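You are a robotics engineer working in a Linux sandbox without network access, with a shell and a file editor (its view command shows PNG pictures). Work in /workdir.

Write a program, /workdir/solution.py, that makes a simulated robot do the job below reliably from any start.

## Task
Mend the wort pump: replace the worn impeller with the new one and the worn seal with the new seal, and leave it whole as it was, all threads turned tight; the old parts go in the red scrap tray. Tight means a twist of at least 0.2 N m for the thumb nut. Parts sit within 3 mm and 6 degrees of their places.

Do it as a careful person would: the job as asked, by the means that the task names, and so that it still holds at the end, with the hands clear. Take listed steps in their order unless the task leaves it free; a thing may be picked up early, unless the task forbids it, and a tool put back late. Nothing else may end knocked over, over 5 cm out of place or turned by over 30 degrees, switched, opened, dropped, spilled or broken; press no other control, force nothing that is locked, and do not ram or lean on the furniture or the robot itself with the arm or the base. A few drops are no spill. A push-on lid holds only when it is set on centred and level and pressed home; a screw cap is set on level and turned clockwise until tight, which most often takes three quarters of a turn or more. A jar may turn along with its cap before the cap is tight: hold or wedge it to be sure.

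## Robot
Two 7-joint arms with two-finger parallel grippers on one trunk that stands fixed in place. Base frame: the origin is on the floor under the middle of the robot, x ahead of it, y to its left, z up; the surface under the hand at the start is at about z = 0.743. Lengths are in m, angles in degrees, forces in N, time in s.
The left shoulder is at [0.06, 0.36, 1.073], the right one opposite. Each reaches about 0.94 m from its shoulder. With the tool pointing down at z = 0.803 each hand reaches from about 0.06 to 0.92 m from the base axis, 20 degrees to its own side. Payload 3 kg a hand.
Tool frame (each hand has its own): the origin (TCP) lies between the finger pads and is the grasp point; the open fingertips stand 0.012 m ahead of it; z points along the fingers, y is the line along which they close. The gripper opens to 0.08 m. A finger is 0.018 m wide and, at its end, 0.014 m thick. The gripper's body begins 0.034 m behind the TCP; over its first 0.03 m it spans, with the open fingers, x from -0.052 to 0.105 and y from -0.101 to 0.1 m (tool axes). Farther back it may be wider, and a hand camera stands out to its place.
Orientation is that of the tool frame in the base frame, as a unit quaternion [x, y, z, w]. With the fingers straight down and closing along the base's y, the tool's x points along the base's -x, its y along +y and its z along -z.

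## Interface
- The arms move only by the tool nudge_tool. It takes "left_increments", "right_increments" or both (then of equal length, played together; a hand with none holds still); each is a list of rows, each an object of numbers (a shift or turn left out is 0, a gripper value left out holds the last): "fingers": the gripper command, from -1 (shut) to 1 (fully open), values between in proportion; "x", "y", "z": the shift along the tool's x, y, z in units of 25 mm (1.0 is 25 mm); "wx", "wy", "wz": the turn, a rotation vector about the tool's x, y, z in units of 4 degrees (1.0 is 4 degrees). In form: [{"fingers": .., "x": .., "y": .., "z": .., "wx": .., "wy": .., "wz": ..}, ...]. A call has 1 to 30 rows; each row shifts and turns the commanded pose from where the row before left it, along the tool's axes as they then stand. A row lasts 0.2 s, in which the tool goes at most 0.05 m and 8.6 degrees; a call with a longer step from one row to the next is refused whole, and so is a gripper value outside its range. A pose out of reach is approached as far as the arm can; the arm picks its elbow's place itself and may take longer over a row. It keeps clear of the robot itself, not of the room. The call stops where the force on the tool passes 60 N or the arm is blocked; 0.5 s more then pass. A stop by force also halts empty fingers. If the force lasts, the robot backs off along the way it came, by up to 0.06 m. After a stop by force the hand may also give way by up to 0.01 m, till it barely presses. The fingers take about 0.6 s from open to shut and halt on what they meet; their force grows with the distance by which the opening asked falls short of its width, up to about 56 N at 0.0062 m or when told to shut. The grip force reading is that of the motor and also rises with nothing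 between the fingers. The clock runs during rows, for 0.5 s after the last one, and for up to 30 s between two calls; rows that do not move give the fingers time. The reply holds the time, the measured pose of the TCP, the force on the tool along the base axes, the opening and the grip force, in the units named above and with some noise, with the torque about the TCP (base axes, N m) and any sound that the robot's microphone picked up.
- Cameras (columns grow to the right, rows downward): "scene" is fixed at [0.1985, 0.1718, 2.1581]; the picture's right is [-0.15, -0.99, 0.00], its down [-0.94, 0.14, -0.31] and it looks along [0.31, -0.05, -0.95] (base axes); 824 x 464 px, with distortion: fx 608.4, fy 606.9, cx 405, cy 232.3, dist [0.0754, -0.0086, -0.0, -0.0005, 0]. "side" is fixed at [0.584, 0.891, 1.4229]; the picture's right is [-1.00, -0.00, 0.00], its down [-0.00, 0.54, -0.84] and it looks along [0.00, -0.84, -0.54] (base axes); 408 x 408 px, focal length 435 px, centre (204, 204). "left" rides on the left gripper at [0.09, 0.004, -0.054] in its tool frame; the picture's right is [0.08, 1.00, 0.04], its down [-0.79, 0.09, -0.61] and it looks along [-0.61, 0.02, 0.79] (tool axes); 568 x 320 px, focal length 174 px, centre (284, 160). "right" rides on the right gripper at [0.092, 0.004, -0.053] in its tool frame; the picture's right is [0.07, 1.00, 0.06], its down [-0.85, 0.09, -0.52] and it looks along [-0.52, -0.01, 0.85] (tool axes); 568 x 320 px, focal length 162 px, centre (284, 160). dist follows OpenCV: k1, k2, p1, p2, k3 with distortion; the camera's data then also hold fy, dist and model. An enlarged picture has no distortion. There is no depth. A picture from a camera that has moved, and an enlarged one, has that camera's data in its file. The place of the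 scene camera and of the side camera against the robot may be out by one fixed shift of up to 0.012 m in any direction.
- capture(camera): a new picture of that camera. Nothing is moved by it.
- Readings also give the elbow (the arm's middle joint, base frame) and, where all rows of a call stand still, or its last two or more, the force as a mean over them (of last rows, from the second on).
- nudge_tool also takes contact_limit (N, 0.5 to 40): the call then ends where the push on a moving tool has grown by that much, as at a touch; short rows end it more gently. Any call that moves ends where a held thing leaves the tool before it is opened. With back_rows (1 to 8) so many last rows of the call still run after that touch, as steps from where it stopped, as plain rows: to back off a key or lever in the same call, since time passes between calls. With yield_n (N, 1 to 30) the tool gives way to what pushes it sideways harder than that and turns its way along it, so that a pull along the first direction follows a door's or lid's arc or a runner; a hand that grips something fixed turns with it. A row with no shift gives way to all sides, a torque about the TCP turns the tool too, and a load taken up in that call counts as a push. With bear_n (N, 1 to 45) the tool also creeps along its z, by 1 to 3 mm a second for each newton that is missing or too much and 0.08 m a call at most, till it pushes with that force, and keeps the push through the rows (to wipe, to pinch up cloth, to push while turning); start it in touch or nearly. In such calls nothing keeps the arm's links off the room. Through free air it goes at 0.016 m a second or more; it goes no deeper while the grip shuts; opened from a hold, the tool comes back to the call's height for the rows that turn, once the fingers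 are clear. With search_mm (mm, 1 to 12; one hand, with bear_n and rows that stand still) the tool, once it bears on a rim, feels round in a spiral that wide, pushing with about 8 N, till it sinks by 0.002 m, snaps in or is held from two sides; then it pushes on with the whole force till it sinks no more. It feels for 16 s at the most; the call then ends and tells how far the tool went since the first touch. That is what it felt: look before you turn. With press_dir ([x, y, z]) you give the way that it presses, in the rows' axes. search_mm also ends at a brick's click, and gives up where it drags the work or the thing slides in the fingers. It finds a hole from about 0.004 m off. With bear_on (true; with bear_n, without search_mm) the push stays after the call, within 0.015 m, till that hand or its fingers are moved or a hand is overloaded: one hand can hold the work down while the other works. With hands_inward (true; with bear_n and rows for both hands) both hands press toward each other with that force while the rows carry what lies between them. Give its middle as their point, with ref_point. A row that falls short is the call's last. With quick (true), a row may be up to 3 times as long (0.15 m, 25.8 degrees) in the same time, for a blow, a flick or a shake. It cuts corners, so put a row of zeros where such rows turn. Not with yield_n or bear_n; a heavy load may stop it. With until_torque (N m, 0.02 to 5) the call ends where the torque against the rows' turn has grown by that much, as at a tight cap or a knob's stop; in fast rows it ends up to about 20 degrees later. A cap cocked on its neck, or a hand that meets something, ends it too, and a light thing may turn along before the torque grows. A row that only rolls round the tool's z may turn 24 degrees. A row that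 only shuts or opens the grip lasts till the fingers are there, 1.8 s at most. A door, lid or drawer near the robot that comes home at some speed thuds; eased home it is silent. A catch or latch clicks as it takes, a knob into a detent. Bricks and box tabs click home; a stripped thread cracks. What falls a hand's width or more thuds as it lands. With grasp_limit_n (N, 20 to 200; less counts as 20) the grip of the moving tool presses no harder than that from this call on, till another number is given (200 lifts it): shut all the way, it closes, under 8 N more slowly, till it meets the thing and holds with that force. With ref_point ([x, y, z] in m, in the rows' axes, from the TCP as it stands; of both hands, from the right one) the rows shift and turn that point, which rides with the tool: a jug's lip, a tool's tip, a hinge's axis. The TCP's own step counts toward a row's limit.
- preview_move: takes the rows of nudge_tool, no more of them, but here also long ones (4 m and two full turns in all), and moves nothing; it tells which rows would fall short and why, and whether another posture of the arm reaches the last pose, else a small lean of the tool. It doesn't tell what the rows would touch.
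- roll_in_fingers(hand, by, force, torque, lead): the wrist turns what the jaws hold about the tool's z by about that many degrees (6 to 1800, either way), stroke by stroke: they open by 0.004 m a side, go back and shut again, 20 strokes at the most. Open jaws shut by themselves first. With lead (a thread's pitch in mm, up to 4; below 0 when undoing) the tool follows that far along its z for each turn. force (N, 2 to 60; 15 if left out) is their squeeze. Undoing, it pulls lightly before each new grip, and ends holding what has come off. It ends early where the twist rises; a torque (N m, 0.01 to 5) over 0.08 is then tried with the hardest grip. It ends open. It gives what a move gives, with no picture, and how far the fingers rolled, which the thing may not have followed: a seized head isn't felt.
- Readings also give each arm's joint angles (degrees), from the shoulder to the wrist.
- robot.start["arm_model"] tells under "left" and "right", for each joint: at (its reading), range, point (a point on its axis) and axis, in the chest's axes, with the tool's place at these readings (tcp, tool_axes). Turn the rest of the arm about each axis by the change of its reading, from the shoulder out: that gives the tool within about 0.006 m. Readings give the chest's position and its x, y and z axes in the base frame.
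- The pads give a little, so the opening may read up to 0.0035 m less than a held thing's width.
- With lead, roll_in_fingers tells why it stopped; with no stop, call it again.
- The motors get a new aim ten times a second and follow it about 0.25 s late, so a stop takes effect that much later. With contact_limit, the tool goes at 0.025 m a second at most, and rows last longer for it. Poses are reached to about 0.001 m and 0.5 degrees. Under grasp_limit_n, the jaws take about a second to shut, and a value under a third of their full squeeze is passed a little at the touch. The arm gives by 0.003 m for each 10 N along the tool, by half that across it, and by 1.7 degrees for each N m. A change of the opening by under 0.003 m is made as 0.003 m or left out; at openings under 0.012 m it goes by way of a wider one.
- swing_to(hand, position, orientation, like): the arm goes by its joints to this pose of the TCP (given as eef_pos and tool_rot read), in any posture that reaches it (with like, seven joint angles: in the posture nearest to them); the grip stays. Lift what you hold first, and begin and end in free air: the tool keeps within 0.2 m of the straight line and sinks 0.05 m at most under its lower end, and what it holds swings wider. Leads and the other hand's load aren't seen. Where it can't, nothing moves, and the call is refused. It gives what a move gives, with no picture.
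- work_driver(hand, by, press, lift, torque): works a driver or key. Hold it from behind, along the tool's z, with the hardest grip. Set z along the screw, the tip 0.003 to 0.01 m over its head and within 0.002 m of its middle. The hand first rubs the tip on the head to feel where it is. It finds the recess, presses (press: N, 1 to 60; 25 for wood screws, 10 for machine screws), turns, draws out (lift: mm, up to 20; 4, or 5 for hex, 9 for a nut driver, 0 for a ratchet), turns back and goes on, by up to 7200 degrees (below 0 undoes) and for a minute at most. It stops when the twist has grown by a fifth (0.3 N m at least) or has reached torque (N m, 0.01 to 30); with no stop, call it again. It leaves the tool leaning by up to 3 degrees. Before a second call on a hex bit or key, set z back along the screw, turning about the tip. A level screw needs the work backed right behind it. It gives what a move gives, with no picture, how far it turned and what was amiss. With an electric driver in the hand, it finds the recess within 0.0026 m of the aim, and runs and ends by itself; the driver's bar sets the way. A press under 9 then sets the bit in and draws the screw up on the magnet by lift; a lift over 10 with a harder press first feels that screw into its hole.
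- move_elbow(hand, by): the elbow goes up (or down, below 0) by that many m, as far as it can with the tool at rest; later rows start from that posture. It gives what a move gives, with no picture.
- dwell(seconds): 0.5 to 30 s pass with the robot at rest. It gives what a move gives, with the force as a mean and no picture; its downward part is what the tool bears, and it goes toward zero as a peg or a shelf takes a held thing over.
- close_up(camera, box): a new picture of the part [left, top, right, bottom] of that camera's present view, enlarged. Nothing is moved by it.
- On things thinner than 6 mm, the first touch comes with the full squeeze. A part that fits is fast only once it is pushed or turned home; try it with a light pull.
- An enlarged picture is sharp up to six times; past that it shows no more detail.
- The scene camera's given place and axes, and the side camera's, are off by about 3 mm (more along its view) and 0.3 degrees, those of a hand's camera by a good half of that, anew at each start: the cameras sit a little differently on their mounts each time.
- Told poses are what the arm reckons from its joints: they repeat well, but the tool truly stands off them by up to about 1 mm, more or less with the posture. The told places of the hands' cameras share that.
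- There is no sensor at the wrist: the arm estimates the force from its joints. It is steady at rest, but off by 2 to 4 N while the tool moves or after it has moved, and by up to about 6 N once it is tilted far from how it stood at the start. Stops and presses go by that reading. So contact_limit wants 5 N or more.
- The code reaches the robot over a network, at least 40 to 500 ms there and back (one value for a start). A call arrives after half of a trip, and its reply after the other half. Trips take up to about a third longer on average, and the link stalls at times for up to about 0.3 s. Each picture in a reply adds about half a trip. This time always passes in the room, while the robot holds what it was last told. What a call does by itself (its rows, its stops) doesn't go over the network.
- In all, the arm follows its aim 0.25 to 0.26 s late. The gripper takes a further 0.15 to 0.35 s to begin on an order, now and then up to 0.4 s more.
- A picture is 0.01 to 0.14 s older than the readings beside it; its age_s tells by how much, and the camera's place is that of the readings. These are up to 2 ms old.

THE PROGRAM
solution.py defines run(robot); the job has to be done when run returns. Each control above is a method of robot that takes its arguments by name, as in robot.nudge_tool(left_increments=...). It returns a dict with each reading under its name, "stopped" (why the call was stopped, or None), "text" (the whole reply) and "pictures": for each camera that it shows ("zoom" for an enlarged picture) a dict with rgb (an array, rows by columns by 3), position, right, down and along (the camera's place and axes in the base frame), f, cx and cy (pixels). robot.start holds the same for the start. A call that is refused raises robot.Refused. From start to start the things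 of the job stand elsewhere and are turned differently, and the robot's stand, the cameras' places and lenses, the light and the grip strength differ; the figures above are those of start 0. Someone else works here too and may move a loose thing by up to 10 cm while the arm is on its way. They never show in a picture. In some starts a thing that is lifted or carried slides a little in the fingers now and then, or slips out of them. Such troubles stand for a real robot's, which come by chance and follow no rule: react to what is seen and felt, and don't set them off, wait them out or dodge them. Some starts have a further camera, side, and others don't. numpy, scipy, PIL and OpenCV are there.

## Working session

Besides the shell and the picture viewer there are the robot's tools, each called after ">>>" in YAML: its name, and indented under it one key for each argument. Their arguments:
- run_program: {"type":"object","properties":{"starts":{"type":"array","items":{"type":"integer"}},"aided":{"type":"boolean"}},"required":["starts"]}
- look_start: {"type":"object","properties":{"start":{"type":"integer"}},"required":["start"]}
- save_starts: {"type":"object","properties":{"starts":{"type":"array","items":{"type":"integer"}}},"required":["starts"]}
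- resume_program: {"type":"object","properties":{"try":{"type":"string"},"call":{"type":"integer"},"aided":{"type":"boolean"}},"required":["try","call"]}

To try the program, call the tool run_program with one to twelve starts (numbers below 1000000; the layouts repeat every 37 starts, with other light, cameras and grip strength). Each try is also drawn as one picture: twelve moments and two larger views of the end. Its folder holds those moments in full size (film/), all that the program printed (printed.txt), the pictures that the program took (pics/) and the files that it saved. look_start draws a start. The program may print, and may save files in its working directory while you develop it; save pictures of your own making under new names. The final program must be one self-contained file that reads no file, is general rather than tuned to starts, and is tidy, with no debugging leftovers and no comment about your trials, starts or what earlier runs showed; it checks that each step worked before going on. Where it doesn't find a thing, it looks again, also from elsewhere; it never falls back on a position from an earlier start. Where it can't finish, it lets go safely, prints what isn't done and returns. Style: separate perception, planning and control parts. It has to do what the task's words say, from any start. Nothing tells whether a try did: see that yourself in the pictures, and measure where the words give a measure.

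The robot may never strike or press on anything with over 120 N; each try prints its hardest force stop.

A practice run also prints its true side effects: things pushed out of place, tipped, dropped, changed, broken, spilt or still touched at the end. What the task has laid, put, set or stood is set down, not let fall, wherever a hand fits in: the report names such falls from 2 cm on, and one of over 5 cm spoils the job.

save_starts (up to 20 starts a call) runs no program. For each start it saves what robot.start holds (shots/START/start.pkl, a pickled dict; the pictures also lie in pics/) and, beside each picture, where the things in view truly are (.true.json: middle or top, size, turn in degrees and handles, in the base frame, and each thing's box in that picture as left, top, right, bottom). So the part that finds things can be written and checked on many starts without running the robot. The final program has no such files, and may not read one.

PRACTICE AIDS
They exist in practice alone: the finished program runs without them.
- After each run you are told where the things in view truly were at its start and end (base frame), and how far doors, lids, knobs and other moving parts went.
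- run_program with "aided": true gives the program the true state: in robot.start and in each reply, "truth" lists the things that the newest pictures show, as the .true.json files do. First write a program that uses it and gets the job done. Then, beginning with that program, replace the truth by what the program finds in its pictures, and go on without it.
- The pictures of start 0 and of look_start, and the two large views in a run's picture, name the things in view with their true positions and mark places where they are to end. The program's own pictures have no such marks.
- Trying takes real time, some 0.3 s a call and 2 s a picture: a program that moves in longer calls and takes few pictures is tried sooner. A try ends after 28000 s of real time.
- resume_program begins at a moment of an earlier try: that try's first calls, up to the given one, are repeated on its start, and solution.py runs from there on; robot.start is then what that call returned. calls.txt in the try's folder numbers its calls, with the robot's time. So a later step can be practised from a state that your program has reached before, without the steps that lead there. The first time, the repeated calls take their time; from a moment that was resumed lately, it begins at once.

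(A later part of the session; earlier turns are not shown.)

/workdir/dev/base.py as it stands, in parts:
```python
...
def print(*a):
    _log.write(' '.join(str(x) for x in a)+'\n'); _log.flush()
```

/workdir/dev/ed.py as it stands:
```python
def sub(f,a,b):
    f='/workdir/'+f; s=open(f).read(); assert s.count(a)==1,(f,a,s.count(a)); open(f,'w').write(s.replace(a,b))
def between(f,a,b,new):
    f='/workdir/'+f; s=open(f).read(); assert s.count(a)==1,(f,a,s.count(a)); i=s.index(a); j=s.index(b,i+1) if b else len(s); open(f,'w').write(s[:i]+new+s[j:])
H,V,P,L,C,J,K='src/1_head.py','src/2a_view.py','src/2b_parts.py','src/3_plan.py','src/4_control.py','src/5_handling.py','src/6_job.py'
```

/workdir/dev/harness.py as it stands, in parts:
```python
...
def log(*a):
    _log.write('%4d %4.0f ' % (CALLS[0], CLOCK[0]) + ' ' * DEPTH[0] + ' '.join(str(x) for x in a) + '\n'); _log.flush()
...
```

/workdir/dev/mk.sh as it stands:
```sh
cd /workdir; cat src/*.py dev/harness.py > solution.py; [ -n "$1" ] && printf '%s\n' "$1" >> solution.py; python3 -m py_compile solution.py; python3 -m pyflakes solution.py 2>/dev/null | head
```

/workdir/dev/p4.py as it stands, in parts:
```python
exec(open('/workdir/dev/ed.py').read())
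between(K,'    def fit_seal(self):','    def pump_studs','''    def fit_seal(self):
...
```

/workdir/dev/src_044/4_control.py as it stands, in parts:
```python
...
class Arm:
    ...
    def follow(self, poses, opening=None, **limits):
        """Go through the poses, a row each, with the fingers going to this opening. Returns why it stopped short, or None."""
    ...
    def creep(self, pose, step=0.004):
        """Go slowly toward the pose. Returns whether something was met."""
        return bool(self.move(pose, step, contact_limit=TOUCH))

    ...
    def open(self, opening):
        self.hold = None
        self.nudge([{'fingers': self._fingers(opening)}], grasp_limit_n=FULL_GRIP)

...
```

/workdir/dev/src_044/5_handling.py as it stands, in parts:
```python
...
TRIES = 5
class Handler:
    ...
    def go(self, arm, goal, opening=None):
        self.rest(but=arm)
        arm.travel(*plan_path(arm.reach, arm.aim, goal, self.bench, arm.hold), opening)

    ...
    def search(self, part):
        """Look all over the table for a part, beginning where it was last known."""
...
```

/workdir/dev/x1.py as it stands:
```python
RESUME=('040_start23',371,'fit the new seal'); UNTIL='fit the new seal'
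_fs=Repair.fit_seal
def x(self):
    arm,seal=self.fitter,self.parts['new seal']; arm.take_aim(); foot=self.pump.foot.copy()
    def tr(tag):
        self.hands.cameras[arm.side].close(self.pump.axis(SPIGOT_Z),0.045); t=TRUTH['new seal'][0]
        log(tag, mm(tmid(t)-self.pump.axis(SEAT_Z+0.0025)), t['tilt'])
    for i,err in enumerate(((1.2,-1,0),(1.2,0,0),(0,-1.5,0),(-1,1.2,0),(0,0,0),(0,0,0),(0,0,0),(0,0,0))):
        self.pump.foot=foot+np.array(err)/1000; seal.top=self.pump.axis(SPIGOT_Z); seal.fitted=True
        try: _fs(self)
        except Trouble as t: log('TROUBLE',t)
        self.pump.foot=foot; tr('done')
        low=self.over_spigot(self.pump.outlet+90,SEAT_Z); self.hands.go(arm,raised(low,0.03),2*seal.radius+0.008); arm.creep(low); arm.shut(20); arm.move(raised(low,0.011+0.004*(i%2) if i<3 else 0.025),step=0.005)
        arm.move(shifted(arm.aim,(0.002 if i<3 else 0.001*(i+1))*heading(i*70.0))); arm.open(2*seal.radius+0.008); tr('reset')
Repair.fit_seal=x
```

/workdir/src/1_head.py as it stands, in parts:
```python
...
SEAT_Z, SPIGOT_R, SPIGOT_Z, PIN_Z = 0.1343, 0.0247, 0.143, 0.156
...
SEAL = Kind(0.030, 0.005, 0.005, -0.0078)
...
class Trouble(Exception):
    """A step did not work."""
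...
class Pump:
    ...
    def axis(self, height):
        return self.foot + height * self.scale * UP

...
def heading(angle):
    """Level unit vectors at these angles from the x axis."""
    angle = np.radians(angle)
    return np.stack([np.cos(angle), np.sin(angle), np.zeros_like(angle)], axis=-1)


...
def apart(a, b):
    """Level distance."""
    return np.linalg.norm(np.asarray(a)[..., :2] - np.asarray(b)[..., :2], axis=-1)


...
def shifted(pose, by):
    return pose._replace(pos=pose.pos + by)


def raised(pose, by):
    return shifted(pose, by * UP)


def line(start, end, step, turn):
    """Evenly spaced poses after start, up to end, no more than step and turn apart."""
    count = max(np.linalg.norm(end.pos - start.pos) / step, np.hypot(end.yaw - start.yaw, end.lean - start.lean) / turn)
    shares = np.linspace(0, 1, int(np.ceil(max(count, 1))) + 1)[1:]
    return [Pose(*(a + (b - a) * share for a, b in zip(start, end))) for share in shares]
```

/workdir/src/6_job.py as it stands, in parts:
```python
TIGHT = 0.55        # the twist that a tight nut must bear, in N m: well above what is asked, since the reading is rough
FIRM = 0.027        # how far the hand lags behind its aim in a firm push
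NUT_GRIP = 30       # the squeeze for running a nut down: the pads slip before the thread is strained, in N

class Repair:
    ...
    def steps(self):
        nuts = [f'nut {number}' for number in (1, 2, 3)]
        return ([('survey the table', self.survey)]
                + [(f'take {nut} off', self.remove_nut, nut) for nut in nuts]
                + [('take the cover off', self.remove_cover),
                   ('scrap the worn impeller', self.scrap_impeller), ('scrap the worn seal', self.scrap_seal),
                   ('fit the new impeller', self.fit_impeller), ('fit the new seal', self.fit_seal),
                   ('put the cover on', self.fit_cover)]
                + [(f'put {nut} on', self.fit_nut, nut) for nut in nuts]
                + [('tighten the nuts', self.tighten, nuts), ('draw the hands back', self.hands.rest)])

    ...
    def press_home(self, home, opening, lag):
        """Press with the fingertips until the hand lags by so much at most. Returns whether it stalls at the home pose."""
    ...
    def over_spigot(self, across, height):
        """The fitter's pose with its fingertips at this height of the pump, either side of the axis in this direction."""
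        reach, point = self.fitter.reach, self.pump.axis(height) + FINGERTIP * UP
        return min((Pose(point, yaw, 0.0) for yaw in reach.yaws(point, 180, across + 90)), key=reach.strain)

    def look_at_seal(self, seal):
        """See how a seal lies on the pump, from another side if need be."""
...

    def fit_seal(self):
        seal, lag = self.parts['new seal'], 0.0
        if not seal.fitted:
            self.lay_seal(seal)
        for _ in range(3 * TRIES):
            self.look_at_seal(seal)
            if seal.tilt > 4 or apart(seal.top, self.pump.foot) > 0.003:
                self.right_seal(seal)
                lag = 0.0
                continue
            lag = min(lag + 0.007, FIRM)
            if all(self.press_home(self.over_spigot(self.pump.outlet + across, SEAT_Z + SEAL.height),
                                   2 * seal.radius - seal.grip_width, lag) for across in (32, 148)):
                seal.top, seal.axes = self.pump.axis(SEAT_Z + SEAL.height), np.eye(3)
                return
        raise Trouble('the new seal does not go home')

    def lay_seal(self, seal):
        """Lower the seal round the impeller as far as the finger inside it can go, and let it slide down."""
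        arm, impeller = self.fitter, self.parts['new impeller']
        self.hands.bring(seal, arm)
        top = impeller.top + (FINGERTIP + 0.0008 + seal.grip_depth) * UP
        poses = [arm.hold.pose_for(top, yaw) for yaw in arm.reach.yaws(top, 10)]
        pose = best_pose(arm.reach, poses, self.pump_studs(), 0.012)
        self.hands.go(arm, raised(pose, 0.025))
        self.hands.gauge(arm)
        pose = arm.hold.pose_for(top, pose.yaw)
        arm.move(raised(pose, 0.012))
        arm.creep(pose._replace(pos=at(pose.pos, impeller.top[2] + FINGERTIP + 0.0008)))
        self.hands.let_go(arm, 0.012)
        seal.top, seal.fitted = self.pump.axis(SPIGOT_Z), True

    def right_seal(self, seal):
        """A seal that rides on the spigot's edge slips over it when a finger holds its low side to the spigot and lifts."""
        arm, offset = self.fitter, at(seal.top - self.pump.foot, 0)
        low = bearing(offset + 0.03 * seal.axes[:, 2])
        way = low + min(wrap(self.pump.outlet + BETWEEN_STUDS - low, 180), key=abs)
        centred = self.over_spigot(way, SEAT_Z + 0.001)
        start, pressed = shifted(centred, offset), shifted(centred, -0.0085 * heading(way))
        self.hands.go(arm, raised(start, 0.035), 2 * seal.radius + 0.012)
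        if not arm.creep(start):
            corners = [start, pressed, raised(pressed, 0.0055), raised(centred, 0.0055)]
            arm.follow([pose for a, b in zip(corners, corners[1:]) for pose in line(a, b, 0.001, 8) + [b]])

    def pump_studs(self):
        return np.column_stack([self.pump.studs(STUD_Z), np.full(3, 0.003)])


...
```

```bash
cd /workdir && grep -v "right_seal" runs/046_start23/log.txt | sed -e 's/new seal//; s/ l0 w[0-9.]*//; s/mv \[[^]]*\]//' | cut -c1-100 | head -90
```

```text
 371    0 ===== fit the 
 373  753 sight True l y-70  [0.723 0.06  0.883] tilt 3/3 ERR [-0.4 -0.4 -0.4]  sup 0.78
 378  765 press_home False    
 381  768 sight True l y-150  [0.722 0.06  0.883] tilt 4/3 ERR [-0.8 -0.3 -0.3]  sup 0.76
 387  780 press_home False    
 390  782 sight True l y-150  [0.722 0.059 0.882] tilt 4/2 ERR [-0.7 -0.6 -0.5]  sup 0.76
 396  794 press_home False    
 399  797 sight True l y-150  [0.722 0.059 0.883] tilt 2/1 ERR [ 0.  -0.8 -0.2]  sup 0.79
 406  811 press_home False    
 409  814 sight True l y-150  [0.723 0.059 0.883] tilt 3/2 ERR [-0.4 -0.6  0.2]  sup 0.78
 417  828 press_home False    
 420  831 sight True l y-150  [0.723 0.059 0.883] tilt 3/2 ERR [-0.4 -0.8 -0.3]  sup 0.78
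 427  845 press_home False    
 430  847 sight True l y-150  [0.723 0.059 0.883] tilt 3/2 ERR [-0.4 -0.7 -0.2]  sup 0.76
 438  862 press_home False    
 441  865 sight True l y-150  [0.723 0.059 0.883] tilt 3/2 ERR [-0.1 -0.8 -0.1]  sup 0.77
 449  880 press_home False    
 452  882 sight True l y-150  [0.723 0.06  0.883] tilt 3/2 ERR [-0.3 -0.4  0.1]  sup 0.77
 459  896 press_home False    
 462  899 sight True l y-150  [0.722 0.059 0.883] tilt 3/2 ERR [-0.8 -0.6 -0.2]  sup 0.79
 469  912 press_home False    
 472  915 sight True l y-150  [0.723 0.059 0.883] tilt 4/2 ERR [-0.4 -0.8 -0.2]  sup 0.77
 480  930 press_home False    
 483  933 sight True l y-150  [0.723 0.06  0.883] tilt 3/2 ERR [-0.5 -0.3 -0.1]  sup 0.81
 490  946 press_home False    
 493  949 sight True l y-150  [0.722 0.059 0.883] tilt 3/1 ERR [-0.7 -0.5 -0. ]  sup 0.77
 501  964 press_home False    
 504  966 sight True l y-150  [0.722 0.059 0.883] tilt 3/1 ERR [-0.5 -0.6  0. ]  sup 0.77
 512  981 press_home False    
 515  985 sight True l y-150  [0.722 0.059 0.883] tilt 2/1 ERR [-0.6 -0.7 -0.2]  sup 0.81
 522  998 press_home False    
 522  998 TROUBLE the  does not go home
 523  998 done [2.5 0.6 7.5] 1
 531 1011 reset [-0.5 -0.4  6.5] 1
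 534 1014 sight True l y-92  [0.72  0.059 0.883] tilt 1/1 ERR [-0.3 -0.2  0.7]  sup 0.81
 541 1028 press_home True    
 547 1042 press_home True    
 548 1042 done [-0.5 -0.4 -0.5] 0
 556 1054 reset [0.5 0.6 6.5] 6
 559 1057 sight True l y-92  [0.721 0.06  0.882] tilt 6/6 ERR [ 0.3 -0.5 -0.1]  sup 0.80
 565 1073 sight True l y-45  [0.72  0.058 0.882] tilt 7/7 ERR [ 0.4 -0.3 -0.1]  sup 0.76
 571 1088 sight True l y20  [0.72  0.06  0.881] tilt 6/6 ERR [ 0.3 -0.4  0.3]  sup 0.76
 577 1106 sight True l y-139  [0.72  0.059 0.88 ] tilt 3/4 ERR [-0.  -0.1 -0.1]  sup 0.76
 584 1120 press_home True    
 590 1133 press_home True    
 591 1133 done [ 0.5 -0.4 -0.5] 0
 599 1146 reset [-0.5  1.6  5.5] 11
 602 1148 sight True l y-92  [0.719 0.061 0.881] tilt 12/11 ERR [-0.8 -0.3  0.3]  sup 0.84
 608 1165 sight True l y20  [0.721 0.059 0.88 ] tilt 2/2 ERR [ 0.6 -0.  -0.4]  sup 0.75
 613 1180 press_home True    
 619 1194 press_home True    
 620 1194 done [-0.5 -0.4 -0.5] 0
 628 1207 reset [ 0.5 -0.4 11.5] 11
 631 1210 sight True l y-91  [0.721 0.059 0.887] tilt 11/11 ERR [ 0.1 -0.2  0.1]  sup 0.94
 637 1224 sight True l y-92  [0.72  0.059 0.881] tilt 1/0 ERR [-0.1 -0.2 -0.2]  sup 0.75
 642 1236 press_home True    
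 648 1249 press_home True    
 649 1249 done [-0.5 -0.4 -0.5] 0
 657 1263 reset [ 1.5 -0.4  8.5] 2
 660 1266 sight True l y-92  [0.722 0.058 0.884] tilt 2/2 ERR [ 0.  -0.7  0.1]  sup 0.85
 665 1278 press_home False    
 668 1280 sight True l y-150  [0.722 0.059 0.883] tilt 2/1 ERR [ 0.2 -0.3  0.4]  sup 0.81
 674 1292 press_home False    
 677 1295 sight True l y-150  [0.722 0.058 0.883] tilt 2/1 ERR [-0.8  0.4  0.4]  sup 0.82
 681 1304  TEXT stopped in row 3 (left hand): the force on the tool passed its limit at 60 N (the re
 684 1308 press_home True    
 692 1325 press_home False    
 695 1327 sight True l y-34  [0.722 0.058 0.88 ] tilt 12/13 ERR [ 0.4 -0.3  0.3]  sup 0.76
 701 1344 sight True l y-139  [0.72  0.06  0.879] tilt 3/3 ERR [-0.2 -0.4 -0.1]  sup 0.68
 706 1355 press_home True    
 712 1368 press_home True    
 713 1368 done [-0.5 -0.4 -0.5] 0
 721 1381 reset [ 1.5 -0.4  7.5] 8
 724 1384 sight True l y-92  [0.721 0.059 0.883] tilt 8/8 ERR [-0.5 -0.4  0.5]  sup 0.83
 730 1398 sight True l y-92  [0.719 0.059 0.882] tilt 6/6 ERR [-0.4 -0.2 -0. ]  sup 0.77
 736 1413 sight True l y-92  [0.721 0.059 0.881] tilt 5/6 ERR [-0.3 -0.1  0.4]  sup 0.76
 742 1429 sight True l y-150  [0.72  0.059 0.88 ] tilt 5/6 ERR [-0.2 -0.6 -0.3]  sup 0.78
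 748 1443 sight True l y-139  [0.72  0.059 0.88 ] tilt 2/1 ERR [-0.9 -0.   0.7]  sup 0.77
 755 1456 press_home True    
 761 1470 press_home True    
 762 1470 done [ 0.5 -0.4 -0.5] 0
 770 1483 reset [0.5 0.6 6.5] 6
 773 1486 sight True l y-91  [0.721 0.06  0.883] tilt 7/6 ERR [ 0.1 -0.4  0.7]  sup 0.83
 779 1501 sight True l y-45  [0.72  0.057 0.883] tilt 6/6 ERR [-0.2 -0.2  0.5]  sup 0.81
 785 1516 sight True l y-24  [0.722 0.061 0.882] tilt 5/5 ERR [ 0.1 -0.   0.4]  sup 0.79
 791 1531 sight True l y-45  [0.72  0.057 0.883] tilt 3/3 ERR [-0.2 -0.8 -0.3]  sup 0.83
 796 1544 press_home False    
 799 1548 sight True l y-150  [0.719 0.058 0.883] tilt 2/3 ERR [-0.8 -0.4 -0.2]  sup 0.89
 805 1560 press_home False    
 808 1562 sight True l y-150  [0.719 0.057 0.883] tilt 2/3 ERR [-0.8  0.2 -0.3]  sup 0.91
```

```bash
cd /workdir && for d in runs/03[5-9]_start* runs/040_start*; do a=$(grep "===== fit the new seal" $d/log.txt 2>/dev/null| head -1 | awk '{print $1}'); b=$(grep "===== put the cover" $d/log.txt 2>/dev/null| head -1| awk '{print $1}'); [ -n "$a" ] && [ -n "$b" ] && { echo -n "$d: "; awk -v a=$a -v b=$b '$1>a && $1<=b' $d/raw.txt | python3 -c "
import sys,re
o=[]
for l in sys.stdin:
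    w=float(re.search(r' w=([\d.]+)',l).group(1)); dz=float(re.search(r'dz=([-\d.]+)',l).group(1))
    z=float(re.search(r'p=\[([^\]]*)\]',l).group(1).split()[2]); F=float(re.search(r'F=\[([^\]]*)\]',l).group(1).replace(',',' ').split()[2])
    if 0.04<w<0.062 and 0<dz<31: o.append((z,F))
if o:
    m=min(z for z,F in o); print(' '.join('%.1f/%.0f'%((z-m)*1000,F) for z,F in o if z-m<0.012)[:230])
else: print()
"; }; done
```

```text
runs/039_start0: 9.4/2 8.6/17 8.1/31 0.7/5 0.2/9 0.2/14 0.2/2 0.1/7 0.1/13 0.2/3 0.1/7 0.0/13
runs/040_start14: 9.5/2 9.2/11 9.0/16 0.9/4 0.3/9 0.3/14 0.1/3 0.1/9 0.0/12 0.3/3 0.2/8 0.2/13
runs/040_start16: 10.3/-1 9.0/6 8.5/10 3.6/6 0.7/6 0.3/10 0.2/2 0.1/7 0.0/13 0.2/2 0.2/8 0.1/13
runs/040_start23: 11.5/8 11.5/13 11.8/0 11.6/10 11.5/15 11.7/0 11.4/10 11.3/16 3.5/-0 0.7/2 0.5/7 0.3/12 2.9/0 0.8/1 0.6/5 0.0/11 7.1/0 5.0/3 4.7/7
runs/040_start7: 11.3/2 9.9/8 9.5/14 0.8/4 0.0/6 0.0/13 0.3/2 0.1/9 0.1/13 0.2/0 0.1/7 0.1/13
```

```bash
cd /workdir && cat > dev/p5.py <<'EOF'
exec(open('/workdir/dev/ed.py').read())
between(K,'    def fit_seal(self):','    def lay_seal','''    def fit_seal(self):
        """A level seal is pressed lightly, and firmly only once it is seen to be round the spigot."""
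        seal, pressed = self.parts['new seal'], False
        if not seal.fitted:
            self.lay_seal(seal)
        for _ in range(3 * TRIES):
            self.look_at_seal(seal)
            entered = seal.foot[2] < self.pump.axis(SPIGOT_Z)[2] - 0.002
            if seal.tilt > 4 or apart(seal.top, self.pump.foot) > 0.004 or pressed and not entered:
                self.right_seal(seal)
                pressed = False
            elif all(self.press_home(self.over_spigot(self.pump.outlet + across, SEAT_Z + SEAL.height),
                                     2 * seal.radius - seal.grip_width, FIRM if pressed else LIGHT) for across in (32, 148)):
                seal.top, seal.axes = self.pump.axis(SEAT_Z + SEAL.height), np.eye(3)
                return
            else:
                pressed = True
        raise Trouble('the new seal does not go home')

''')
between(K,'''        centred = self.over_spigot(way, SEAT_Z + 0.001)''','    def pump_studs','''        sunk = self.pump.axis(SPIGOT_Z)[2] - seal.foot[2] + seal.radius * np.sin(np.radians(seal.tilt))
        push, lift = np.clip(sunk - 0.001, 0, 0.0025), np.clip(sunk - 0.004, 0, 0.008)
        centred = self.over_spigot(way, SEAT_Z + 0.001)
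        start, pressed = shifted(centred, offset), shifted(centred, -(0.006 + push) * heading(way))
        self.hands.go(arm, raised(start, 0.035), 2 * seal.radius + 0.012)
        if not arm.creep(start):
            corners = [start, pressed, raised(pressed, lift), raised(centred, lift)]
            arm.follow([pose for a, b in zip(corners, corners[1:]) for pose in line(a, b, 0.001, 8) + [b]])

''')
sub(K,"FIRM = 0.027        # how far the hand lags behind its aim in a firm push\n","LIGHT, FIRM = 0.008, 0.027      # how far the hand lags behind its aim in a light push and in a firm one\n")
EOF
python3 dev/p5.py
sh dev/mk.sh "$(cat dev/x1.py)"
```

```text
(no output)
```

>>> resume_program:
  try: "040_start23"
  call: 389
  aided: true

```text
start 23: the program ran to its end; ended at 1513 s after 373 calls; force stops 0; side effects: the hand isn't clear of pump seal; picture: runs/047_start23/film.png
truly, at the start (base frame, m): new impeller middle [0.706, 0.177, 0.77], turned 100.0 degrees; new seal middle [0.694, 0.303, 0.767], turned -31.0 degrees; pump cover middle [0.72, 0.054, 0.908], turned -92.0 degrees; thumb nut middle [0.762, 0.038, 0.904], turned -92.0 degrees; thumb nut middle [0.722, 0.107, 0.905], turned -60.0 degrees; thumb nut middle [0.677, 0.041, 0.905], turned 74.0 degrees; scrap tray top [0.699, -0.213, 0.753], turned -82.0 degrees; red scrap tray middle [0.699, -0.213, 0.764], turned -82.0 degrees; seal rest middle [0.694, 0.304, 0.757], turned -115.0 degrees
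truly, at the end (base frame, m): new impeller middle [0.72, 0.059, 0.874], turned 148.0 degrees; new seal middle [0.721, 0.059, 0.883], turned -57.0 degrees; pump cover middle [0.485, 0.3, 0.78], turned -91.0 degrees; thumb nut middle [0.575, -0.069, 0.769], turned 88.0 degrees; thumb nut middle [0.531, 0.02, 0.769], turned -164.0 degrees; thumb nut middle [0.56, 0.169, 0.769], turned 58.0 degrees; worn impeller middle [0.71, -0.219, 0.773], turned -141.0 degrees; worn seal middle [0.655, -0.22, 0.756], turned -93.0 degrees; scrap tray top [0.699, -0.213, 0.753], turned -82.0 degrees; seal rest middle [0.694, 0.304, 0.757], turned -115.0 degrees; leaflet middle [1.013, -0.042, 0.89], turned -103.0 degrees; red scrap tray middle [0.699, -0.213, 0.764], turned -82.0 degrees
The pump is mended.
```

```bash
cd /workdir && cat > dev/sl.py <<'EOF'
import sys,re
o=''
for l in open('/workdir/runs/%s/log.txt'%sys.argv[1]):
    m=re.search(r'sight (\w+).*new seal \[([^\]]*)\] tilt (\d+)/(\d+)',l)
    if m: p=[float(v)*1000 for v in m.group(2).split()]; o+=' (%.0f,%.0f,%.0f t%s)'%(p[0]%100,p[1]%100,p[2]%100,m.group(4))+('' if m.group(1)=='True' else '?')
    elif 'press_home' in l: o+=' P' if 'True' in l else ' p'
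    elif 'right_seal' in l: o+=' R'
    elif 'TEXT' in l or 'TROUBLE' in l: o+=' <'+l[10:].strip()[-70:]+'>'
    elif 'done' in l: o+=' '+l[10:]
print(o)
EOF
python3 dev/sl.py 047_start23
```

```text
 (23,60,83 t3) p (22,60,83 t3) R (22,59,83 t2) p (21,59,83 t2) R (22,59,83 t2) p (21,59,83 t2) R (22,59,83 t3) p (22,59,83 t2) R (22,59,83 t2) p (22,59,83 t2) R (22,59,83 t2) p (21,59,83 t2) R (22,59,83 t2) p (21,59,83 t2) R (22,59,83 t2) p <TROUBLE the new seal does not go home> done [1.5 0.6 7.5] 2
 (21,60,81 t12) R (21,59,78 t7) R (21,60,79 t5) R (20,59,79 t4) R (20,59,78 t4) R (21,59,77 t4) P P done [-0.5 -0.4 -0.5] 0
 (21,61,81 t13) R (21,59,80 t0) P P done [ 0.5 -0.4 -0.5] 0
 (20,59,82 t3) P P done [-0.5  0.6 -0.5] 0
 (21,59,81 t9) R (20,59,80 t2) P P done [ 0.5 -0.4 -0.5] 0
 (20,59,95 t0) P P done [ 0.5 -0.4 -0.5] 0
 (21,58,83 t10) R (20,59,81 t5) R (20,59,81 t5) R (20,59,81 t5) R (20,59,81 t5) R (20,59,81 t5) R (20,59,81 t5) R (20,59,81 t5) R (20,59,80 t1) P P done [ 0.5 -0.4 -0.5] 0
 (20,59,83 t3) P P done [ 0.5 -0.4 -0.5] 0
```

```bash
cd /workdir && cat > dev/p6.py <<'EOF'
exec(open('/workdir/dev/ed.py').read())
sub(K,'''            entered = seal.foot[2] < self.pump.axis(SPIGOT_Z)[2] - 0.002
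            if seal.tilt > 4 or''','''            entered = seal.tilt < 3 and seal.foot[2] < self.pump.axis(SPIGOT_Z)[2] - 0.002
            if seal.tilt > 5.5 or''')
sub(K,'''        push, lift = np.clip(sunk - 0.001, 0, 0.0025), np.clip(sunk - 0.004, 0, 0.008)
        centred = self.over_spigot(way, SEAT_Z + 0.001)
        start, pressed = shifted(centred, offset), shifted(centred, -(0.006 + push) * heading(way))
''','''        lift, centred = np.clip(sunk - 0.003, 0, 0.008), self.over_spigot(way, SEAT_Z + 0.001)
        start, pressed = shifted(centred, offset), shifted(centred, -0.0085 * heading(way))
''')
EOF
python3 dev/p6.py
sed -i 's/((1.2,-1,0),(1.2,0,0),(0,-1.5,0),(-1,1.2,0),(0,0,0),(0,0,0),(0,0,0),(0,0,0))/((1.2,-1,0),(1.2,0,0),(0,-1.5,0),(-1,1.2,0),(0,0,0),(0,0,0),(0,0,0),(0,0,0),(0,0,0),(0,0,0),(0,0,0))/' dev/x1.py
sh dev/mk.sh "$(cat dev/x1.py)"
```

```text
(no output)
```

>>> resume_program:
  try: "040_start23"
  call: 389
  aided: true

```text
start 23: the program ran to its end; ended at 2751 s after 920 calls; force stops 0; side effects: the hand isn't clear of pump seal; picture: runs/048_start23/film.png
truly, at the start (base frame, m): new impeller middle [0.706, 0.177, 0.77], turned 100.0 degrees; new seal middle [0.694, 0.303, 0.767], turned -31.0 degrees; pump cover middle [0.72, 0.054, 0.908], turned -92.0 degrees; thumb nut middle [0.762, 0.038, 0.904], turned -92.0 degrees; thumb nut middle [0.722, 0.107, 0.905], turned -60.0 degrees; thumb nut middle [0.677, 0.041, 0.905], turned 74.0 degrees; scrap tray top [0.699, -0.213, 0.753], turned -82.0 degrees; red scrap tray middle [0.699, -0.213, 0.764], turned -82.0 degrees; seal rest middle [0.694, 0.304, 0.757], turned -115.0 degrees
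truly, at the end (base frame, m): new impeller middle [0.72, 0.06, 0.874], turned 123.0 degrees; new seal middle [0.712, 0.06, 0.888], turned -21.0 degrees; pump cover middle [0.485, 0.3, 0.78], turned -91.0 degrees; thumb nut middle [0.575, -0.069, 0.769], turned 88.0 degrees; thumb nut middle [0.531, 0.02, 0.769], turned -164.0 degrees; thumb nut middle [0.56, 0.169, 0.769], turned 58.0 degrees; worn impeller middle [0.71, -0.219, 0.773], turned -141.0 degrees; worn seal middle [0.655, -0.22, 0.756], turned -93.0 degrees; scrap tray top [0.699, -0.213, 0.753], turned -82.0 degrees; seal rest middle [0.694, 0.304, 0.757], turned -115.0 degrees; leaflet middle [1.013, -0.042, 0.89], turned -103.0 degrees; red scrap tray middle [0.699, -0.213, 0.764], turned -82.0 degrees
The pump is mended.
```

```bash
cd /workdir && python3 dev/sl.py 048_start23; sh dev/mk.sh
```

```text
 (23,60,83 t3) p (22,59,82 t2) R (22,59,83 t2) p (21,59,83 t2) R (22,59,83 t2) p (22,59,83 t2) R (22,59,83 t2) p (21,59,83 t2) R (22,58,83 t3) p (22,59,83 t1) R (21,58,83 t1) p (21,58,83 t1) R (22,58,83 t1) p (22,58,83 t1) R (20,58,84 t1) p <TROUBLE the new seal does not go home> done [ 0.5 -1.4  7.5] 1
 (22,58,82 t11) R (20,60,80 t4) P P done [ 0.5 -0.4 -0.5] 0
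 (21,60,91 t17) R (20,58,91 t17) R (21,58,91 t17) R (21,57,91 t17) R (21,57,91 t17) R (21,58,91 t16) R (21,57,91 t16) R (21,57,91 t16) R (21,57,91 t16) R (21,57,91 t16) R (21,57,91 t16) R (21,57,91 t16) R (21,57,91 t16) R (21,57,91 t16) R (21,57,91 t16) R <TROUBLE the new seal does not go home> done [-0.5 -1.4 15.5] 16
 (20,59,90 t15) R (20,59,90 t15) R (20,59,90 t15) R (20,58,90 t15) R (20,58,90 t15) R (20,58,90 t15) R (20,58,90 t15) R (20,58,90 t15) R (20,58,90 t15) R (20,58,90 t15) R (20,58,90 t15) R (20,58,90 t15) R (20,58,90 t15) R (20,58,90 t15) R (20,58,90 t15) R <TROUBLE the new seal does not go home> done [-0.5 -0.4 14.5] 15
 (21,59,82 t14) R (20,59,78 t5) P P done [-0.5 -0.4 -0.5] 0
 (20,57,83 t11) R (21,60,80 t4) P P done [ 0.5 -0.4 -0.5] 0
 (21,58,88 t11) R (23,58,88 t11) R (20,58,88 t11) R (21,58,88 t10) R (21,58,88 t9) R (21,58,88 t9) R (21,58,88 t9) R (20,57,88 t9) R (21,57,88 t9) R (21,57,88 t10) R (21,57,88 t9) R (21,57,88 t10) R (22,57,87 t9) R (20,56,87 t9) R (20,57,87 t9) R <TROUBLE the new seal does not go home> done [ 0.5 -2.4 11.5] 8
 (25,63,95 t11) R (22,61,87 t26) R (21,61,87 t26) R (22,61,87 t26) R (21,60,87 t24) R (21,60,89 t19) R (21,60,89 t19) R (21,60,89 t19) R (21,60,89 t19) R (21,60,89 t19) R (21,60,89 t19) R (21,60,89 t19) R (21,60,89 t19) R (21,60,89 t19) R (21,60,89 t19) R <TROUBLE the new seal does not go home> done [ 0.5  0.6 13.5] 18
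 (28,63,88 t38) R (27,67,91 t40) R (27,67,91 t40)? (25,66,88 t40) R (25,66,87 t40) R (24,68,90 t39) R (25,67,90 t39) R (24,68,91 t39) R (25,67,90 t39) R (24,68,90 t40) R (23,68,90 t40) R (24,69,91 t40) R (24,68,90 t40) R (24,67,87 t40) R (21,67,93 t40) R (24,68,90 t40) R <TROUBLE the new seal does not go home> done [ 3.5  7.6 11.5] 40
 (11,67,88 t40) R (12,70,92 t40) R (13,67,92 t41) R (13,66,92 t41) R (13,67,92 t41) R (14,67,92 t41) R (14,65,91 t41) R (13,65,88 t40) R (13,66,90 t40) R (15,66,90 t40) R (15,66,90 t40)? (15,65,88 t40) R (17,69,90 t40) R (15,68,92 t40) R (17,69,90 t40) R (16,67,91 t40) R <TROUBLE the new seal does not go home> done [-4.5  7.6 12.5] 41
 (21,58,79 t40)? (21,58,79 t40)? (7,56,87 t40) R (7,56,87 t41)? (7,56,87 t41)? (10,57,88 t41) R (10,57,88 t41)? (10,57,88 t41)? (10,57,88 t41) R (10,57,88 t41)? (10,57,88 t41)? (10,58,88 t41) R (11,61,91 t40) R (10,61,90 t40) R (10,62,91 t40) R (10,62,91 t40)? (10,62,91 t40)? (13,60,88 t40) R (12,60,87 t40) R (11,61,90 t40) R (13,63,93 t40) R (10,62,90 t40) R (10,62,90 t40)? (10,62,90 t40)? (13,60,88 t40) R (10,61,92 t39) R (10,60,90 t39) R <TROUBLE the new seal does not go home> done [-8.5  0.6 12.5] 39
```

```bash
cd /workdir && ls runs | sed 's/_start/:/' | tr '\n' ' '; echo; ls dev | tr '\n' ' '; echo; grep -l -i "seal" runs/0[0-3]*/printed.txt | tr '\n' ' '; grep -n -i "rim" dev/*.py | cut -c1-200 | head -20
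```

```text
003:0 004:0 005:0 006:0 007:0 008:0 009:0 010:0 011:0 011:1 011:11 011:2 011:3 011:9 012:0 013:0 014:0 015:0 016:0 017:0 018:0 020:0 021:0 022:0 023:0 024:0 025:0 026:0 027:0 028:0 031:21 031:27 031:31 031:4 032:0 032:1 032:10 032:12 032:15 032:2 032:3 032:5 032:6 032:7 032:8 032:9 033:0 033:1 033:2 033:3 033:5 033:7 034:0 034:1 034:5 034:7 035:1 036:1 037:1 038:1 039:0 039:1 039:7 040:1 040:13 040:14 040:16 040:17 040:18 040:19 040:20 040:22 040:23 040:24 040:7 041:23 042:23 043:23 044:23 045:23 046:23 047:23 048:23 
base.py base2.py c1.py devhead.py dims.py e1.py e10.py e11.py e12.py e13.py e14.py e15.py e16.py e17.py e18.py e19.py e2.py e20.py e3.py e4.py e5.py e6.py e7.py e8.py e9.py ed.py f1.py f2.py harness.py l.sh lg.sh mk.sh mont.py off.py p1.py p2.py p3.py p4.py p5.py p6.py pr.sh r.sh reach.py sl.py src_039 src_044 summ.py t1.py t10.py t2.py t3.py t4.py t5.py t6.py t7.py t8.py t9.py t_col.py tile.py tq.py x1.py 
runs/003_start0/printed.txt runs/006_start0/printed.txt runs/007_start0/printed.txt runs/008_start0/printed.txt runs/009_start0/printed.txt runs/010_start0/printed.txt runs/011_start0/printed.txt runs/011_start1/printed.txt runs/011_start11/printed.txt runs/011_start2/printed.txt runs/011_start3/printed.txt runs/011_start9/printed.txt runs/033_start0/printed.txt runs/033_start1/printed.txt runs/033_start2/printed.txt runs/033_start3/printed.txt runs/033_start5/printed.txt runs/033_start7/printed.txt runs/034_start0/printed.txt runs/034_start1/printed.txt runs/034_start5/printed.txt runs/034_start7/printed.txt runs/039_start1/printed.txt runs/039_start7/printed.txt dev/p1.py:69:        self._trim_aim()
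dev/p2.py:140:        """Lift a seal off the spigot by its rim and leave it on top, off centre."""
```

```bash
cd /workdir && grep -l -i "seal" dev/e*.py | tr '\n' ' '; for r in 006 007 008 009; do echo "== $r"; cut -c1-170 runs/${r}_start0/printed.txt | grep -i -B1 -A1 "seal" | head -32; done
```

```text
dev/e1.py dev/e10.py dev/e11.py dev/e12.py dev/e13.py dev/e14.py dev/e15.py dev/e16.py dev/e17.py dev/e4.py dev/e5.py dev/e6.py dev/e7.py dev/e8.py dev/e9.py == 006
      pump cover [0.588, 0.56, 0.778] [0.14, 0.118, 0.07] 1.0 0 [0.743, 0.813]
      worn seal [0.68, 0.17, 0.887] [0.063, 0.063, 0.005] -89.0 0 [0.884, 0.889]
      worn impeller [0.68, 0.169, 0.885] [0.048, 0.048, 0.045] -89.0 0 [0.863, 0.908]
== 007
[flange] t=363.0 p=[0.6794 0.169  0.8909] e=[  0.    0.  -89.6] F=[-0.5, 0.8, 1.7] T=[-0.09, -0.02, 0.11] w=0.0741 g=0.1 stop=stopped in row 3 (left hand): the force on t
[at seal] t=364.0 p=[0.6799 0.1689 0.8931] e=[  0.     0.   -90.16] F=[-0.9, 0.6, 0.0] T=[-0.08, 0.04, 0.1] w=0.0741 g=0.0 stop=None
[grip] t=365.2 p=[0.6799 0.169  0.8931] e=[  0.     0.   -90.16] F=[-0.8, 0.7, 0.0] T=[-0.08, 0.06, 0.1] w=0.0638 g=0.0 stop=None
--
[pull] t=374.0 p=[0.68   0.1688 0.9018] e=[  0.     0.   -90.16] F=[0.7, 1.1, 0.7] T=[0.05, 0.22, 0.06] w=0.0619 g=30.3 stop=None
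      worn seal [0.68, 0.17, 0.895] [0.063, 0.063, 0.005] -89.0 0 [0.892, 0.897]
STOP stopped in row 6 (left hand): the held thing left the tool; the commanded pose is now the measured one
[up] t=375.7 p=[0.6799 0.169  0.9232] e=[  0.     0.   -90.16] F=[-0.5, 1.6, -0.3] T=[-0.15, 0.08, 0.23] w=0.0566 g=0.1 stop=stopped in row 6 (left hand): the held thing 
      worn seal [0.68, 0.17, 0.911] [0.063, 0.063, 0.005] -89.0 4 [0.906, 0.915]
[] t=379.5 p=[ 0.6802 -0.0911  0.7904] e=[   0.02   -0.16 -105.69] F=[0.6, 1.8, -0.4] T=[-0.17, 0.08, 0.23] w=0.0566 g=0.0 stop=None
--
[grip] t=383.5 p=[ 0.6807 -0.0902  0.7645] e=[   0.02   -0.16 -106.26] F=[-0.9, 1.3, 0.8] T=[-0.07, -0.04, 0.09] w=0.0566 g=0.1 stop=None
      worn seal [0.683, 0.159, 0.9] [0.063, 0.063, 0.005] -86.0 39 [0.875, 0.926]
[grip] t=384.9 p=[ 0.6807 -0.0902  0.7645] e=[   0.02   -0.16 -106.26] F=[-0.9, 1.4, 0.8] T=[-0.08, -0.05, 0.09] w=0.0498 g=0.0 stop=None
      worn seal [0.683, 0.159, 0.9] [0.063, 0.063, 0.005] -86.0 39 [0.875, 0.926]
[grip] t=386.1 p=[ 0.6807 -0.0902  0.7645] e=[   0.02   -0.16 -106.26] F=[-0.8, 1.3, 0.9] T=[-0.07, -0.05, 0.09] w=0.0445 g=0.0 stop=None
      worn seal [0.683, 0.159, 0.9] [0.063, 0.063, 0.005] -86.0 39 [0.875, 0.926]
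[grip] t=387.4 p=[ 0.6807 -0.0902  0.7645] e=[   0.02   -0.16 -106.26] F=[-0.8, 1.4, 0.9] T=[-0.09, -0.05, 0.09] w=0.0395 g=0.1 stop=None
      worn seal [0.683, 0.159, 0.9] [0.063, 0.063, 0.005] -86.0 39 [0.875, 0.926]
[at imp] t=398.9 p=[0.6807 0.1686 0.9064] e=[  0.08   0.24 -90.16] F=[-0.4, 2.1, 4.1] T=[-0.1, -0.01, 0.07] w=0.0597 g=0.1 stop=None
--
      pump cover [0.588, 0.56, 0.778] [0.14, 0.118, 0.07] 1.0 0 [0.743, 0.813]
      worn seal [0.725, -0.099, 0.779] [0.063, 0.063, 0.005] -99.0 48 [0.746, 0.812]
      worn impeller [0.726, -0.099, 0.77] [0.048, 0.048, 0.045] -104.0 0 [0.748, 0.793]
== 008
[at seal] t=361.7 p=[0.6798 0.1691 0.8911] e=[ -0.08   0.24 -90.16] F=[-0.4, 1.4, 1.7] T=[-0.11, 0.06, 0.07] w=0.0741 g=0.0 stop=None
[grip] t=363.3 p=[0.6798 0.1692 0.8912] e=[ -0.08   0.24 -90.16] F=[-0.4, 1.3, 1.7] T=[-0.11, 0.05, 0.08] w=0.0619 g=37.2 stop=None
--
[up] t=366.0 p=[0.68   0.1697 0.9326] e=[ -0.     0.16 -90.16] F=[1.8, 0.3, 0.0] T=[-0.06, 0.15, 0.19] w=0.0232 g=0.0 stop=stopped in row 11 (left hand): the held thing l
      worn seal [0.68, 0.169, 0.91] [0.063, 0.063, 0.005] -89.0 1 [0.907, 0.913]
      worn seal [0.68, 0.169, 0.91] [0.063, 0.063, 0.005] -89.0 1 [0.907, 0.913]
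[] t=367.9 p=[0.6799 0.1696 0.9329] e=[ -0.     0.16 -90.16] F=[0.3, 0.6, -0.4] T=[-0.08, 0.07, 0.14] w=0.0 g=31.2 stop=None
== 009
      worn seal [0.68, 0.169, 0.91] [0.063, 0.063, 0.005] -89.0 1 [0.907, 0.913]
[push] t=376.7 p=[0.6799 0.1696 0.9298] e=[ -0.     0.16 -90.16] F=[0.3, 0.3, 2.0] T=[-0.16, 0.13, 0.25] w=0.0498 g=0.0 stop=None
      worn seal [0.68, 0.169, 0.91] [0.063, 0.063, 0.005] -89.0 1 [0.907, 0.913]
[push] t=378.1 p=[0.6797 0.1694 0.9264] e=[ -0.     0.16 -90.16] F=[-0.5, 2.4, 2.0] T=[-0.17, 0.12, 0.25] w=0.0498 g=0.1 stop=None
      worn seal [0.68, 0.169, 0.91] [0.063, 0.063, 0.005] -89.0 1 [0.907, 0.913]
[push] t=379.5 p=[0.68   0.1696 0.9237] e=[ -0.     0.16 -90.16] F=[-1.1, 1.9, 1.6] T=[-0.11, -0.03, 0.34] w=0.0498 g=0.0 stop=None
      worn seal [0.68, 0.169, 0.891] [0.063, 0.063, 0.005] -89.0 2 [0.887, 0.895]
[push] t=380.9 p=[0.68   0.1695 0.9205] e=[ -0.     0.16 -90.16] F=[0.1, 1.8, 1.2] T=[-0.03, 0.0, 0.28] w=0.0498 g=0.2 stop=None
      worn seal [0.68, 0.169, 0.891] [0.063, 0.063, 0.005] -89.0 2 [0.887, 0.895]
[push] t=382.2 p=[0.6801 0.1701 0.9178] e=[ -0.     0.16 -90.16] F=[-0.6, 0.9, 1.1] T=[-0.03, 0.03, 0.17] w=0.0498 g=0.0 stop=None
      worn seal [0.68, 0.169, 0.891] [0.063, 0.063, 0.005] -89.0 2 [0.887, 0.895]
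[push] t=383.6 p=[0.68   0.1698 0.9144] e=[ -0.     0.16 -90.16] F=[0.4, 0.0, 1.8] T=[0.03, 0.28, 0.11] w=0.0498 g=0.1 stop=None
      worn seal [0.68, 0.169, 0.891] [0.063, 0.063, 0.005] -89.0 2 [0.887, 0.895]
[push] t=385.0 p=[0.6802 0.17   0.9116] e=[ -0.     0.16 -90.16] F=[-0.1, 1.6, 0.8] T=[-0.19, 0.13, 0.1] w=0.0498 g=0.1 stop=None
      worn seal [0.68, 0.169, 0.891] [0.063, 0.063, 0.005] -89.0 2 [0.887, 0.895]
[push] t=386.4 p=[0.6801 0.1697 0.9088] e=[ -0.     0.16 -90.16] F=[0.6, 0.6, 1.7] T=[-0.11, 0.2, 0.04] w=0.0498 g=0.0 stop=None
      worn seal [0.68, 0.169, 0.891] [0.063, 0.063, 0.005] -89.0 2 [0.887, 0.895]
      worn seal [0.68, 0.169, 0.891] [0.063, 0.063, 0.005] -89.0 2 [0.887, 0.895]
[at seal] t=392.8 p=[0.6802 0.1694 0.8959] e=[ -0.08  -0.24 -89.68] F=[0.7, 1.9, 2.6] T=[-0.08, 0.08, 0.06] w=0.0737 g=0.0 stop=None
[grip] t=394.7 p=[0.6801 0.1694 0.8959] e=[ -0.08  -0.24 -89.68] F=[0.5, 1.7, 2.5] T=[-0.08, 0.06, 0.06] w=0.0619 g=33.4 stop=None
[pull] t=396.1 p=[0.68   0.1695 0.8989] e=[ -0.08  -0.24 -89.84] F=[-0.8, 1.2, -0.2] T=[0.0, -0.05, 0.12] w=0.0619 g=33.6 stop=None
      worn seal [0.68, 0.169, 0.894] [0.063, 0.063, 0.005] -89.0 2 [0.89, 0.898]
[pull] t=397.5 p=[0.6799 0.1693 0.9008] e=[ -0.08  -0.08 -89.84] F=[-0.1, 0.7, -3.6] T=[0.01, 0.01, 0.18] w=0.0619 g=33.4 stop=None
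      worn seal [0.68, 0.169, 0.896] [0.063, 0.063, 0.005] -89.0 2 [0.892, 0.9]
[pull] t=398.9 p=[0.6802 0.1692 0.9046] e=[ -0.08  -0.24 -89.68] F=[-0.2, 2.0, -1.3] T=[-0.18, 0.11, 0.16] w=0.0619 g=34.0 stop=None
      worn seal [0.681, 0.169, 0.9] [0.063, 0.063, 0.005] -89.0 2 [0.896, 0.903]
[pull] t=400.2 p=[0.6802 0.1693 0.9081] e=[ -0.08  -0.24 -89.84] F=[-1.3, 1.5, -0.7] T=[-0.09, -0.06, 0.15] w=0.0619 g=33.8 stop=None
      worn seal [0.68, 0.169, 0.903] [0.063, 0.063, 0.005] -89.0 2 [0.899, 0.907]
[pull] t=401.6 p=[0.6802 0.1691 0.9102] e=[ -0.08  -0.24 -89.68] F=[-0.5, 1.2, 0.4] T=[-0.03, -0.03, 0.13] w=0.0619 g=33.3 stop=None
      worn seal [0.68, 0.169, 0.905] [0.063, 0.063, 0.005] -89.0 2 [0.902, 0.909]
[pull] t=403.0 p=[0.6801 0.1694 0.9138] e=[ -0.08  -0.24 -89.68] F=[-0.8, 0.7, -0.4] T=[0.12, -0.04, 0.13] w=0.0619 g=33.5 stop=None
      worn seal [0.68, 0.169, 0.909] [0.063, 0.063, 0.005] -89.0 2 [0.905, 0.913]
```

```bash
cd /workdir && sed -n '/t=403.0/,$p' runs/009_start0/printed.txt | sed -e 's/e=\[[^]]*\]//; s/T=\[[^]]*\]//' | cut -c1-130 | head -30; echo == 010;  sed -e 's/e=\[[^]]*\]//; s/T=\[[^]]*\]//' runs/010_start0/printed.txt | cut -c1-130 | head -50
```

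```text
[pull] t=403.0 p=[0.6801 0.1694 0.9138]  F=[-0.8, 0.7, -0.4]  w=0.0619 g=33.5 stop=None
      worn seal [0.68, 0.169, 0.909] [0.063, 0.063, 0.005] -89.0 2 [0.905, 0.913]
[pull] t=404.9 p=[0.6801 0.1694 0.917 ]  F=[-0.8, 1.9, -1.3]  w=0.0619 g=38.9 stop=None
      worn seal [0.68, 0.165, 0.919] [0.063, 0.063, 0.005] -87.0 31 [0.899, 0.939]
[pull] t=406.9 p=[0.68   0.1692 0.9197]  F=[-1.1, 1.0, 0.3]  w=0.0616 g=35.2 stop=None
      worn seal [0.68, 0.165, 0.919] [0.063, 0.063, 0.005] -87.0 32 [0.899, 0.939]
[pull] t=409.1 p=[0.6801 0.1692 0.9229]  F=[-1.2, 0.7, 0.5]  w=0.0619 g=37.3 stop=None
      worn seal [0.68, 0.165, 0.92] [0.063, 0.063, 0.005] -87.0 32 [0.9, 0.939]
[pull] t=411.0 p=[0.6799 0.1691 0.9259]  F=[-0.2, 0.3, 0.0]  w=0.0616 g=36.0 stop=None
      worn seal [0.68, 0.165, 0.92] [0.063, 0.063, 0.005] -87.0 32 [0.9, 0.94]
[pull] t=413.1 p=[0.68   0.1692 0.9288]  F=[-0.2, 1.7, 1.1]  w=0.0616 g=38.1 stop=None
      worn seal [0.68, 0.165, 0.92] [0.063, 0.063, 0.005] -87.0 32 [0.9, 0.94]
[pull] t=415.0 p=[0.6798 0.1688 0.9319]  F=[1.5, 0.8, 0.3]  w=0.0604 g=34.8 stop=None
      worn seal [0.68, 0.162, 0.917] [0.063, 0.063, 0.005] -79.0 32 [0.894, 0.939]
[pull] t=416.3 p=[0.6798 0.169  0.9351]  F=[0.4, -0.6, -1.2]  w=0.0509 g=0.0 stop=stopped in row 4 (left hand): the held thing lef
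      worn seal [0.679, 0.167, 0.905] [0.063, 0.063, 0.005] -93.0 14 [0.892, 0.918]
== 010
[at imp] t=358.7 p=[0.6799 0.1687 0.9072]  F=[-0.2, 1.5, 1.3]  w=0.06 g=0.0 stop=None
[grip] t=360.5 p=[0.6799 0.1686 0.9072]  F=[0.1, 1.6, 1.5]  w=0.0471 g=27.5 stop=None
[pull] t=362.3 p=[0.6799 0.1686 0.9073]  F=[0.5, 1.3, -7.0]  w=0.0471 g=27.8 stop=None
      worn impeller [0.68, 0.169, 0.885] [0.048, 0.048, 0.045] -89.0 0 [0.863, 0.908]
[pull] t=363.9 p=[0.6799 0.1686 0.9073]  F=[0.1, 1.0, -16.3]  w=0.0471 g=27.9 stop=None
      worn impeller [0.68, 0.169, 0.885] [0.048, 0.048, 0.045] -89.0 0 [0.863, 0.908]
[pull] t=365.5 p=[0.6799 0.1686 0.9073]  F=[-0.2, 0.7, -25.5]  w=0.0471 g=27.9 stop=None
      worn impeller [0.68, 0.169, 0.886] [0.048, 0.048, 0.045] -89.0 0 [0.863, 0.908]
[pull] t=367.1 p=[0.6799 0.1686 0.9073]  F=[0.2, -0.4, -32.3]  w=0.0471 g=27.7 stop=None
      worn impeller [0.68, 0.169, 0.886] [0.048, 0.048, 0.045] -89.0 0 [0.863, 0.908]
[up] t=370.9 p=[0.6804 0.1685 0.9817]  F=[-1.5, -0.2, -0.5]  w=0.0471 g=28.0 stop=None
      worn impeller [0.68, 0.169, 0.96] [0.048, 0.048, 0.045] -90.0 0 [0.937, 0.983]
[] t=380.7 p=[ 0.7253 -0.0955  0.8085]  F=[-0.2, 1.2, 0.1]  w=0.0471 g=28.0 stop=None
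[at seal] t=392.1 p=[0.6796 0.1693 0.891 ]  F=[-1.1, 0.8, 1.3]  w=0.0741 g=0.1 stop=None
[grip] t=393.5 p=[0.6795 0.1691 0.8911]  F=[-1.3, 0.0, 0.9]  w=0.0619 g=37.4 stop=None
[pull] t=394.9 p=[0.6793 0.1693 0.8947]  F=[-0.7, -0.3, -0.6]  w=0.0619 g=37.4 stop=None
      worn seal [0.68, 0.17, 0.89] [0.063, 0.063, 0.005] -89.0 0 [0.888, 0.893]
[pull] t=396.3 p=[0.6794 0.1692 0.8989]  F=[-0.9, 0.0, -1.5]  w=0.0619 g=37.3 stop=None
      worn seal [0.68, 0.17, 0.894] [0.063, 0.063, 0.005] -89.0 0 [0.892, 0.897]
[pull] t=397.7 p=[0.6791 0.169  0.903 ]  F=[-0.2, 2.2, -0.8]  w=0.0619 g=37.4 stop=None
      worn seal [0.68, 0.17, 0.899] [0.063, 0.063, 0.005] -89.0 0 [0.896, 0.901]
[pull] t=399.1 p=[0.6791 0.1691 0.9071]  F=[-0.3, 1.0, -0.4]  w=0.0619 g=37.4 stop=None
      worn seal [0.68, 0.17, 0.903] [0.063, 0.063, 0.005] -89.0 0 [0.9, 0.905]
[pull] t=400.4 p=[0.6792 0.1693 0.9108]  F=[-1.3, 1.2, -0.6]  w=0.0619 g=37.5 stop=None
      worn seal [0.679, 0.17, 0.906] [0.063, 0.063, 0.005] -89.0 0 [0.904, 0.909]
[pull] t=402.3 p=[0.6791 0.1693 0.9146]  F=[-0.3, 0.9, -0.3]  w=0.0608 g=35.5 stop=None
      worn seal [0.679, 0.17, 0.907] [0.063, 0.063, 0.005] -89.0 1 [0.904, 0.91]
[pull] t=404.4 p=[0.6791 0.1696 0.9193]  F=[1.0, 1.7, -0.5]  w=0.0616 g=34.9 stop=None
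      worn seal [0.679, 0.17, 0.908] [0.063, 0.063, 0.005] -89.0 1 [0.905, 0.911]
[pull] t=405.5 p=[0.679  0.1697 0.9233]  F=[-0.5, 1.0, -0.1]  w=0.0494 g=0.0 stop=stopped in row 4 (left hand): the held thing lef
      worn seal [0.674, 0.168, 0.893] [0.063, 0.063, 0.005] -83.0 17 [0.88, 0.906]
```

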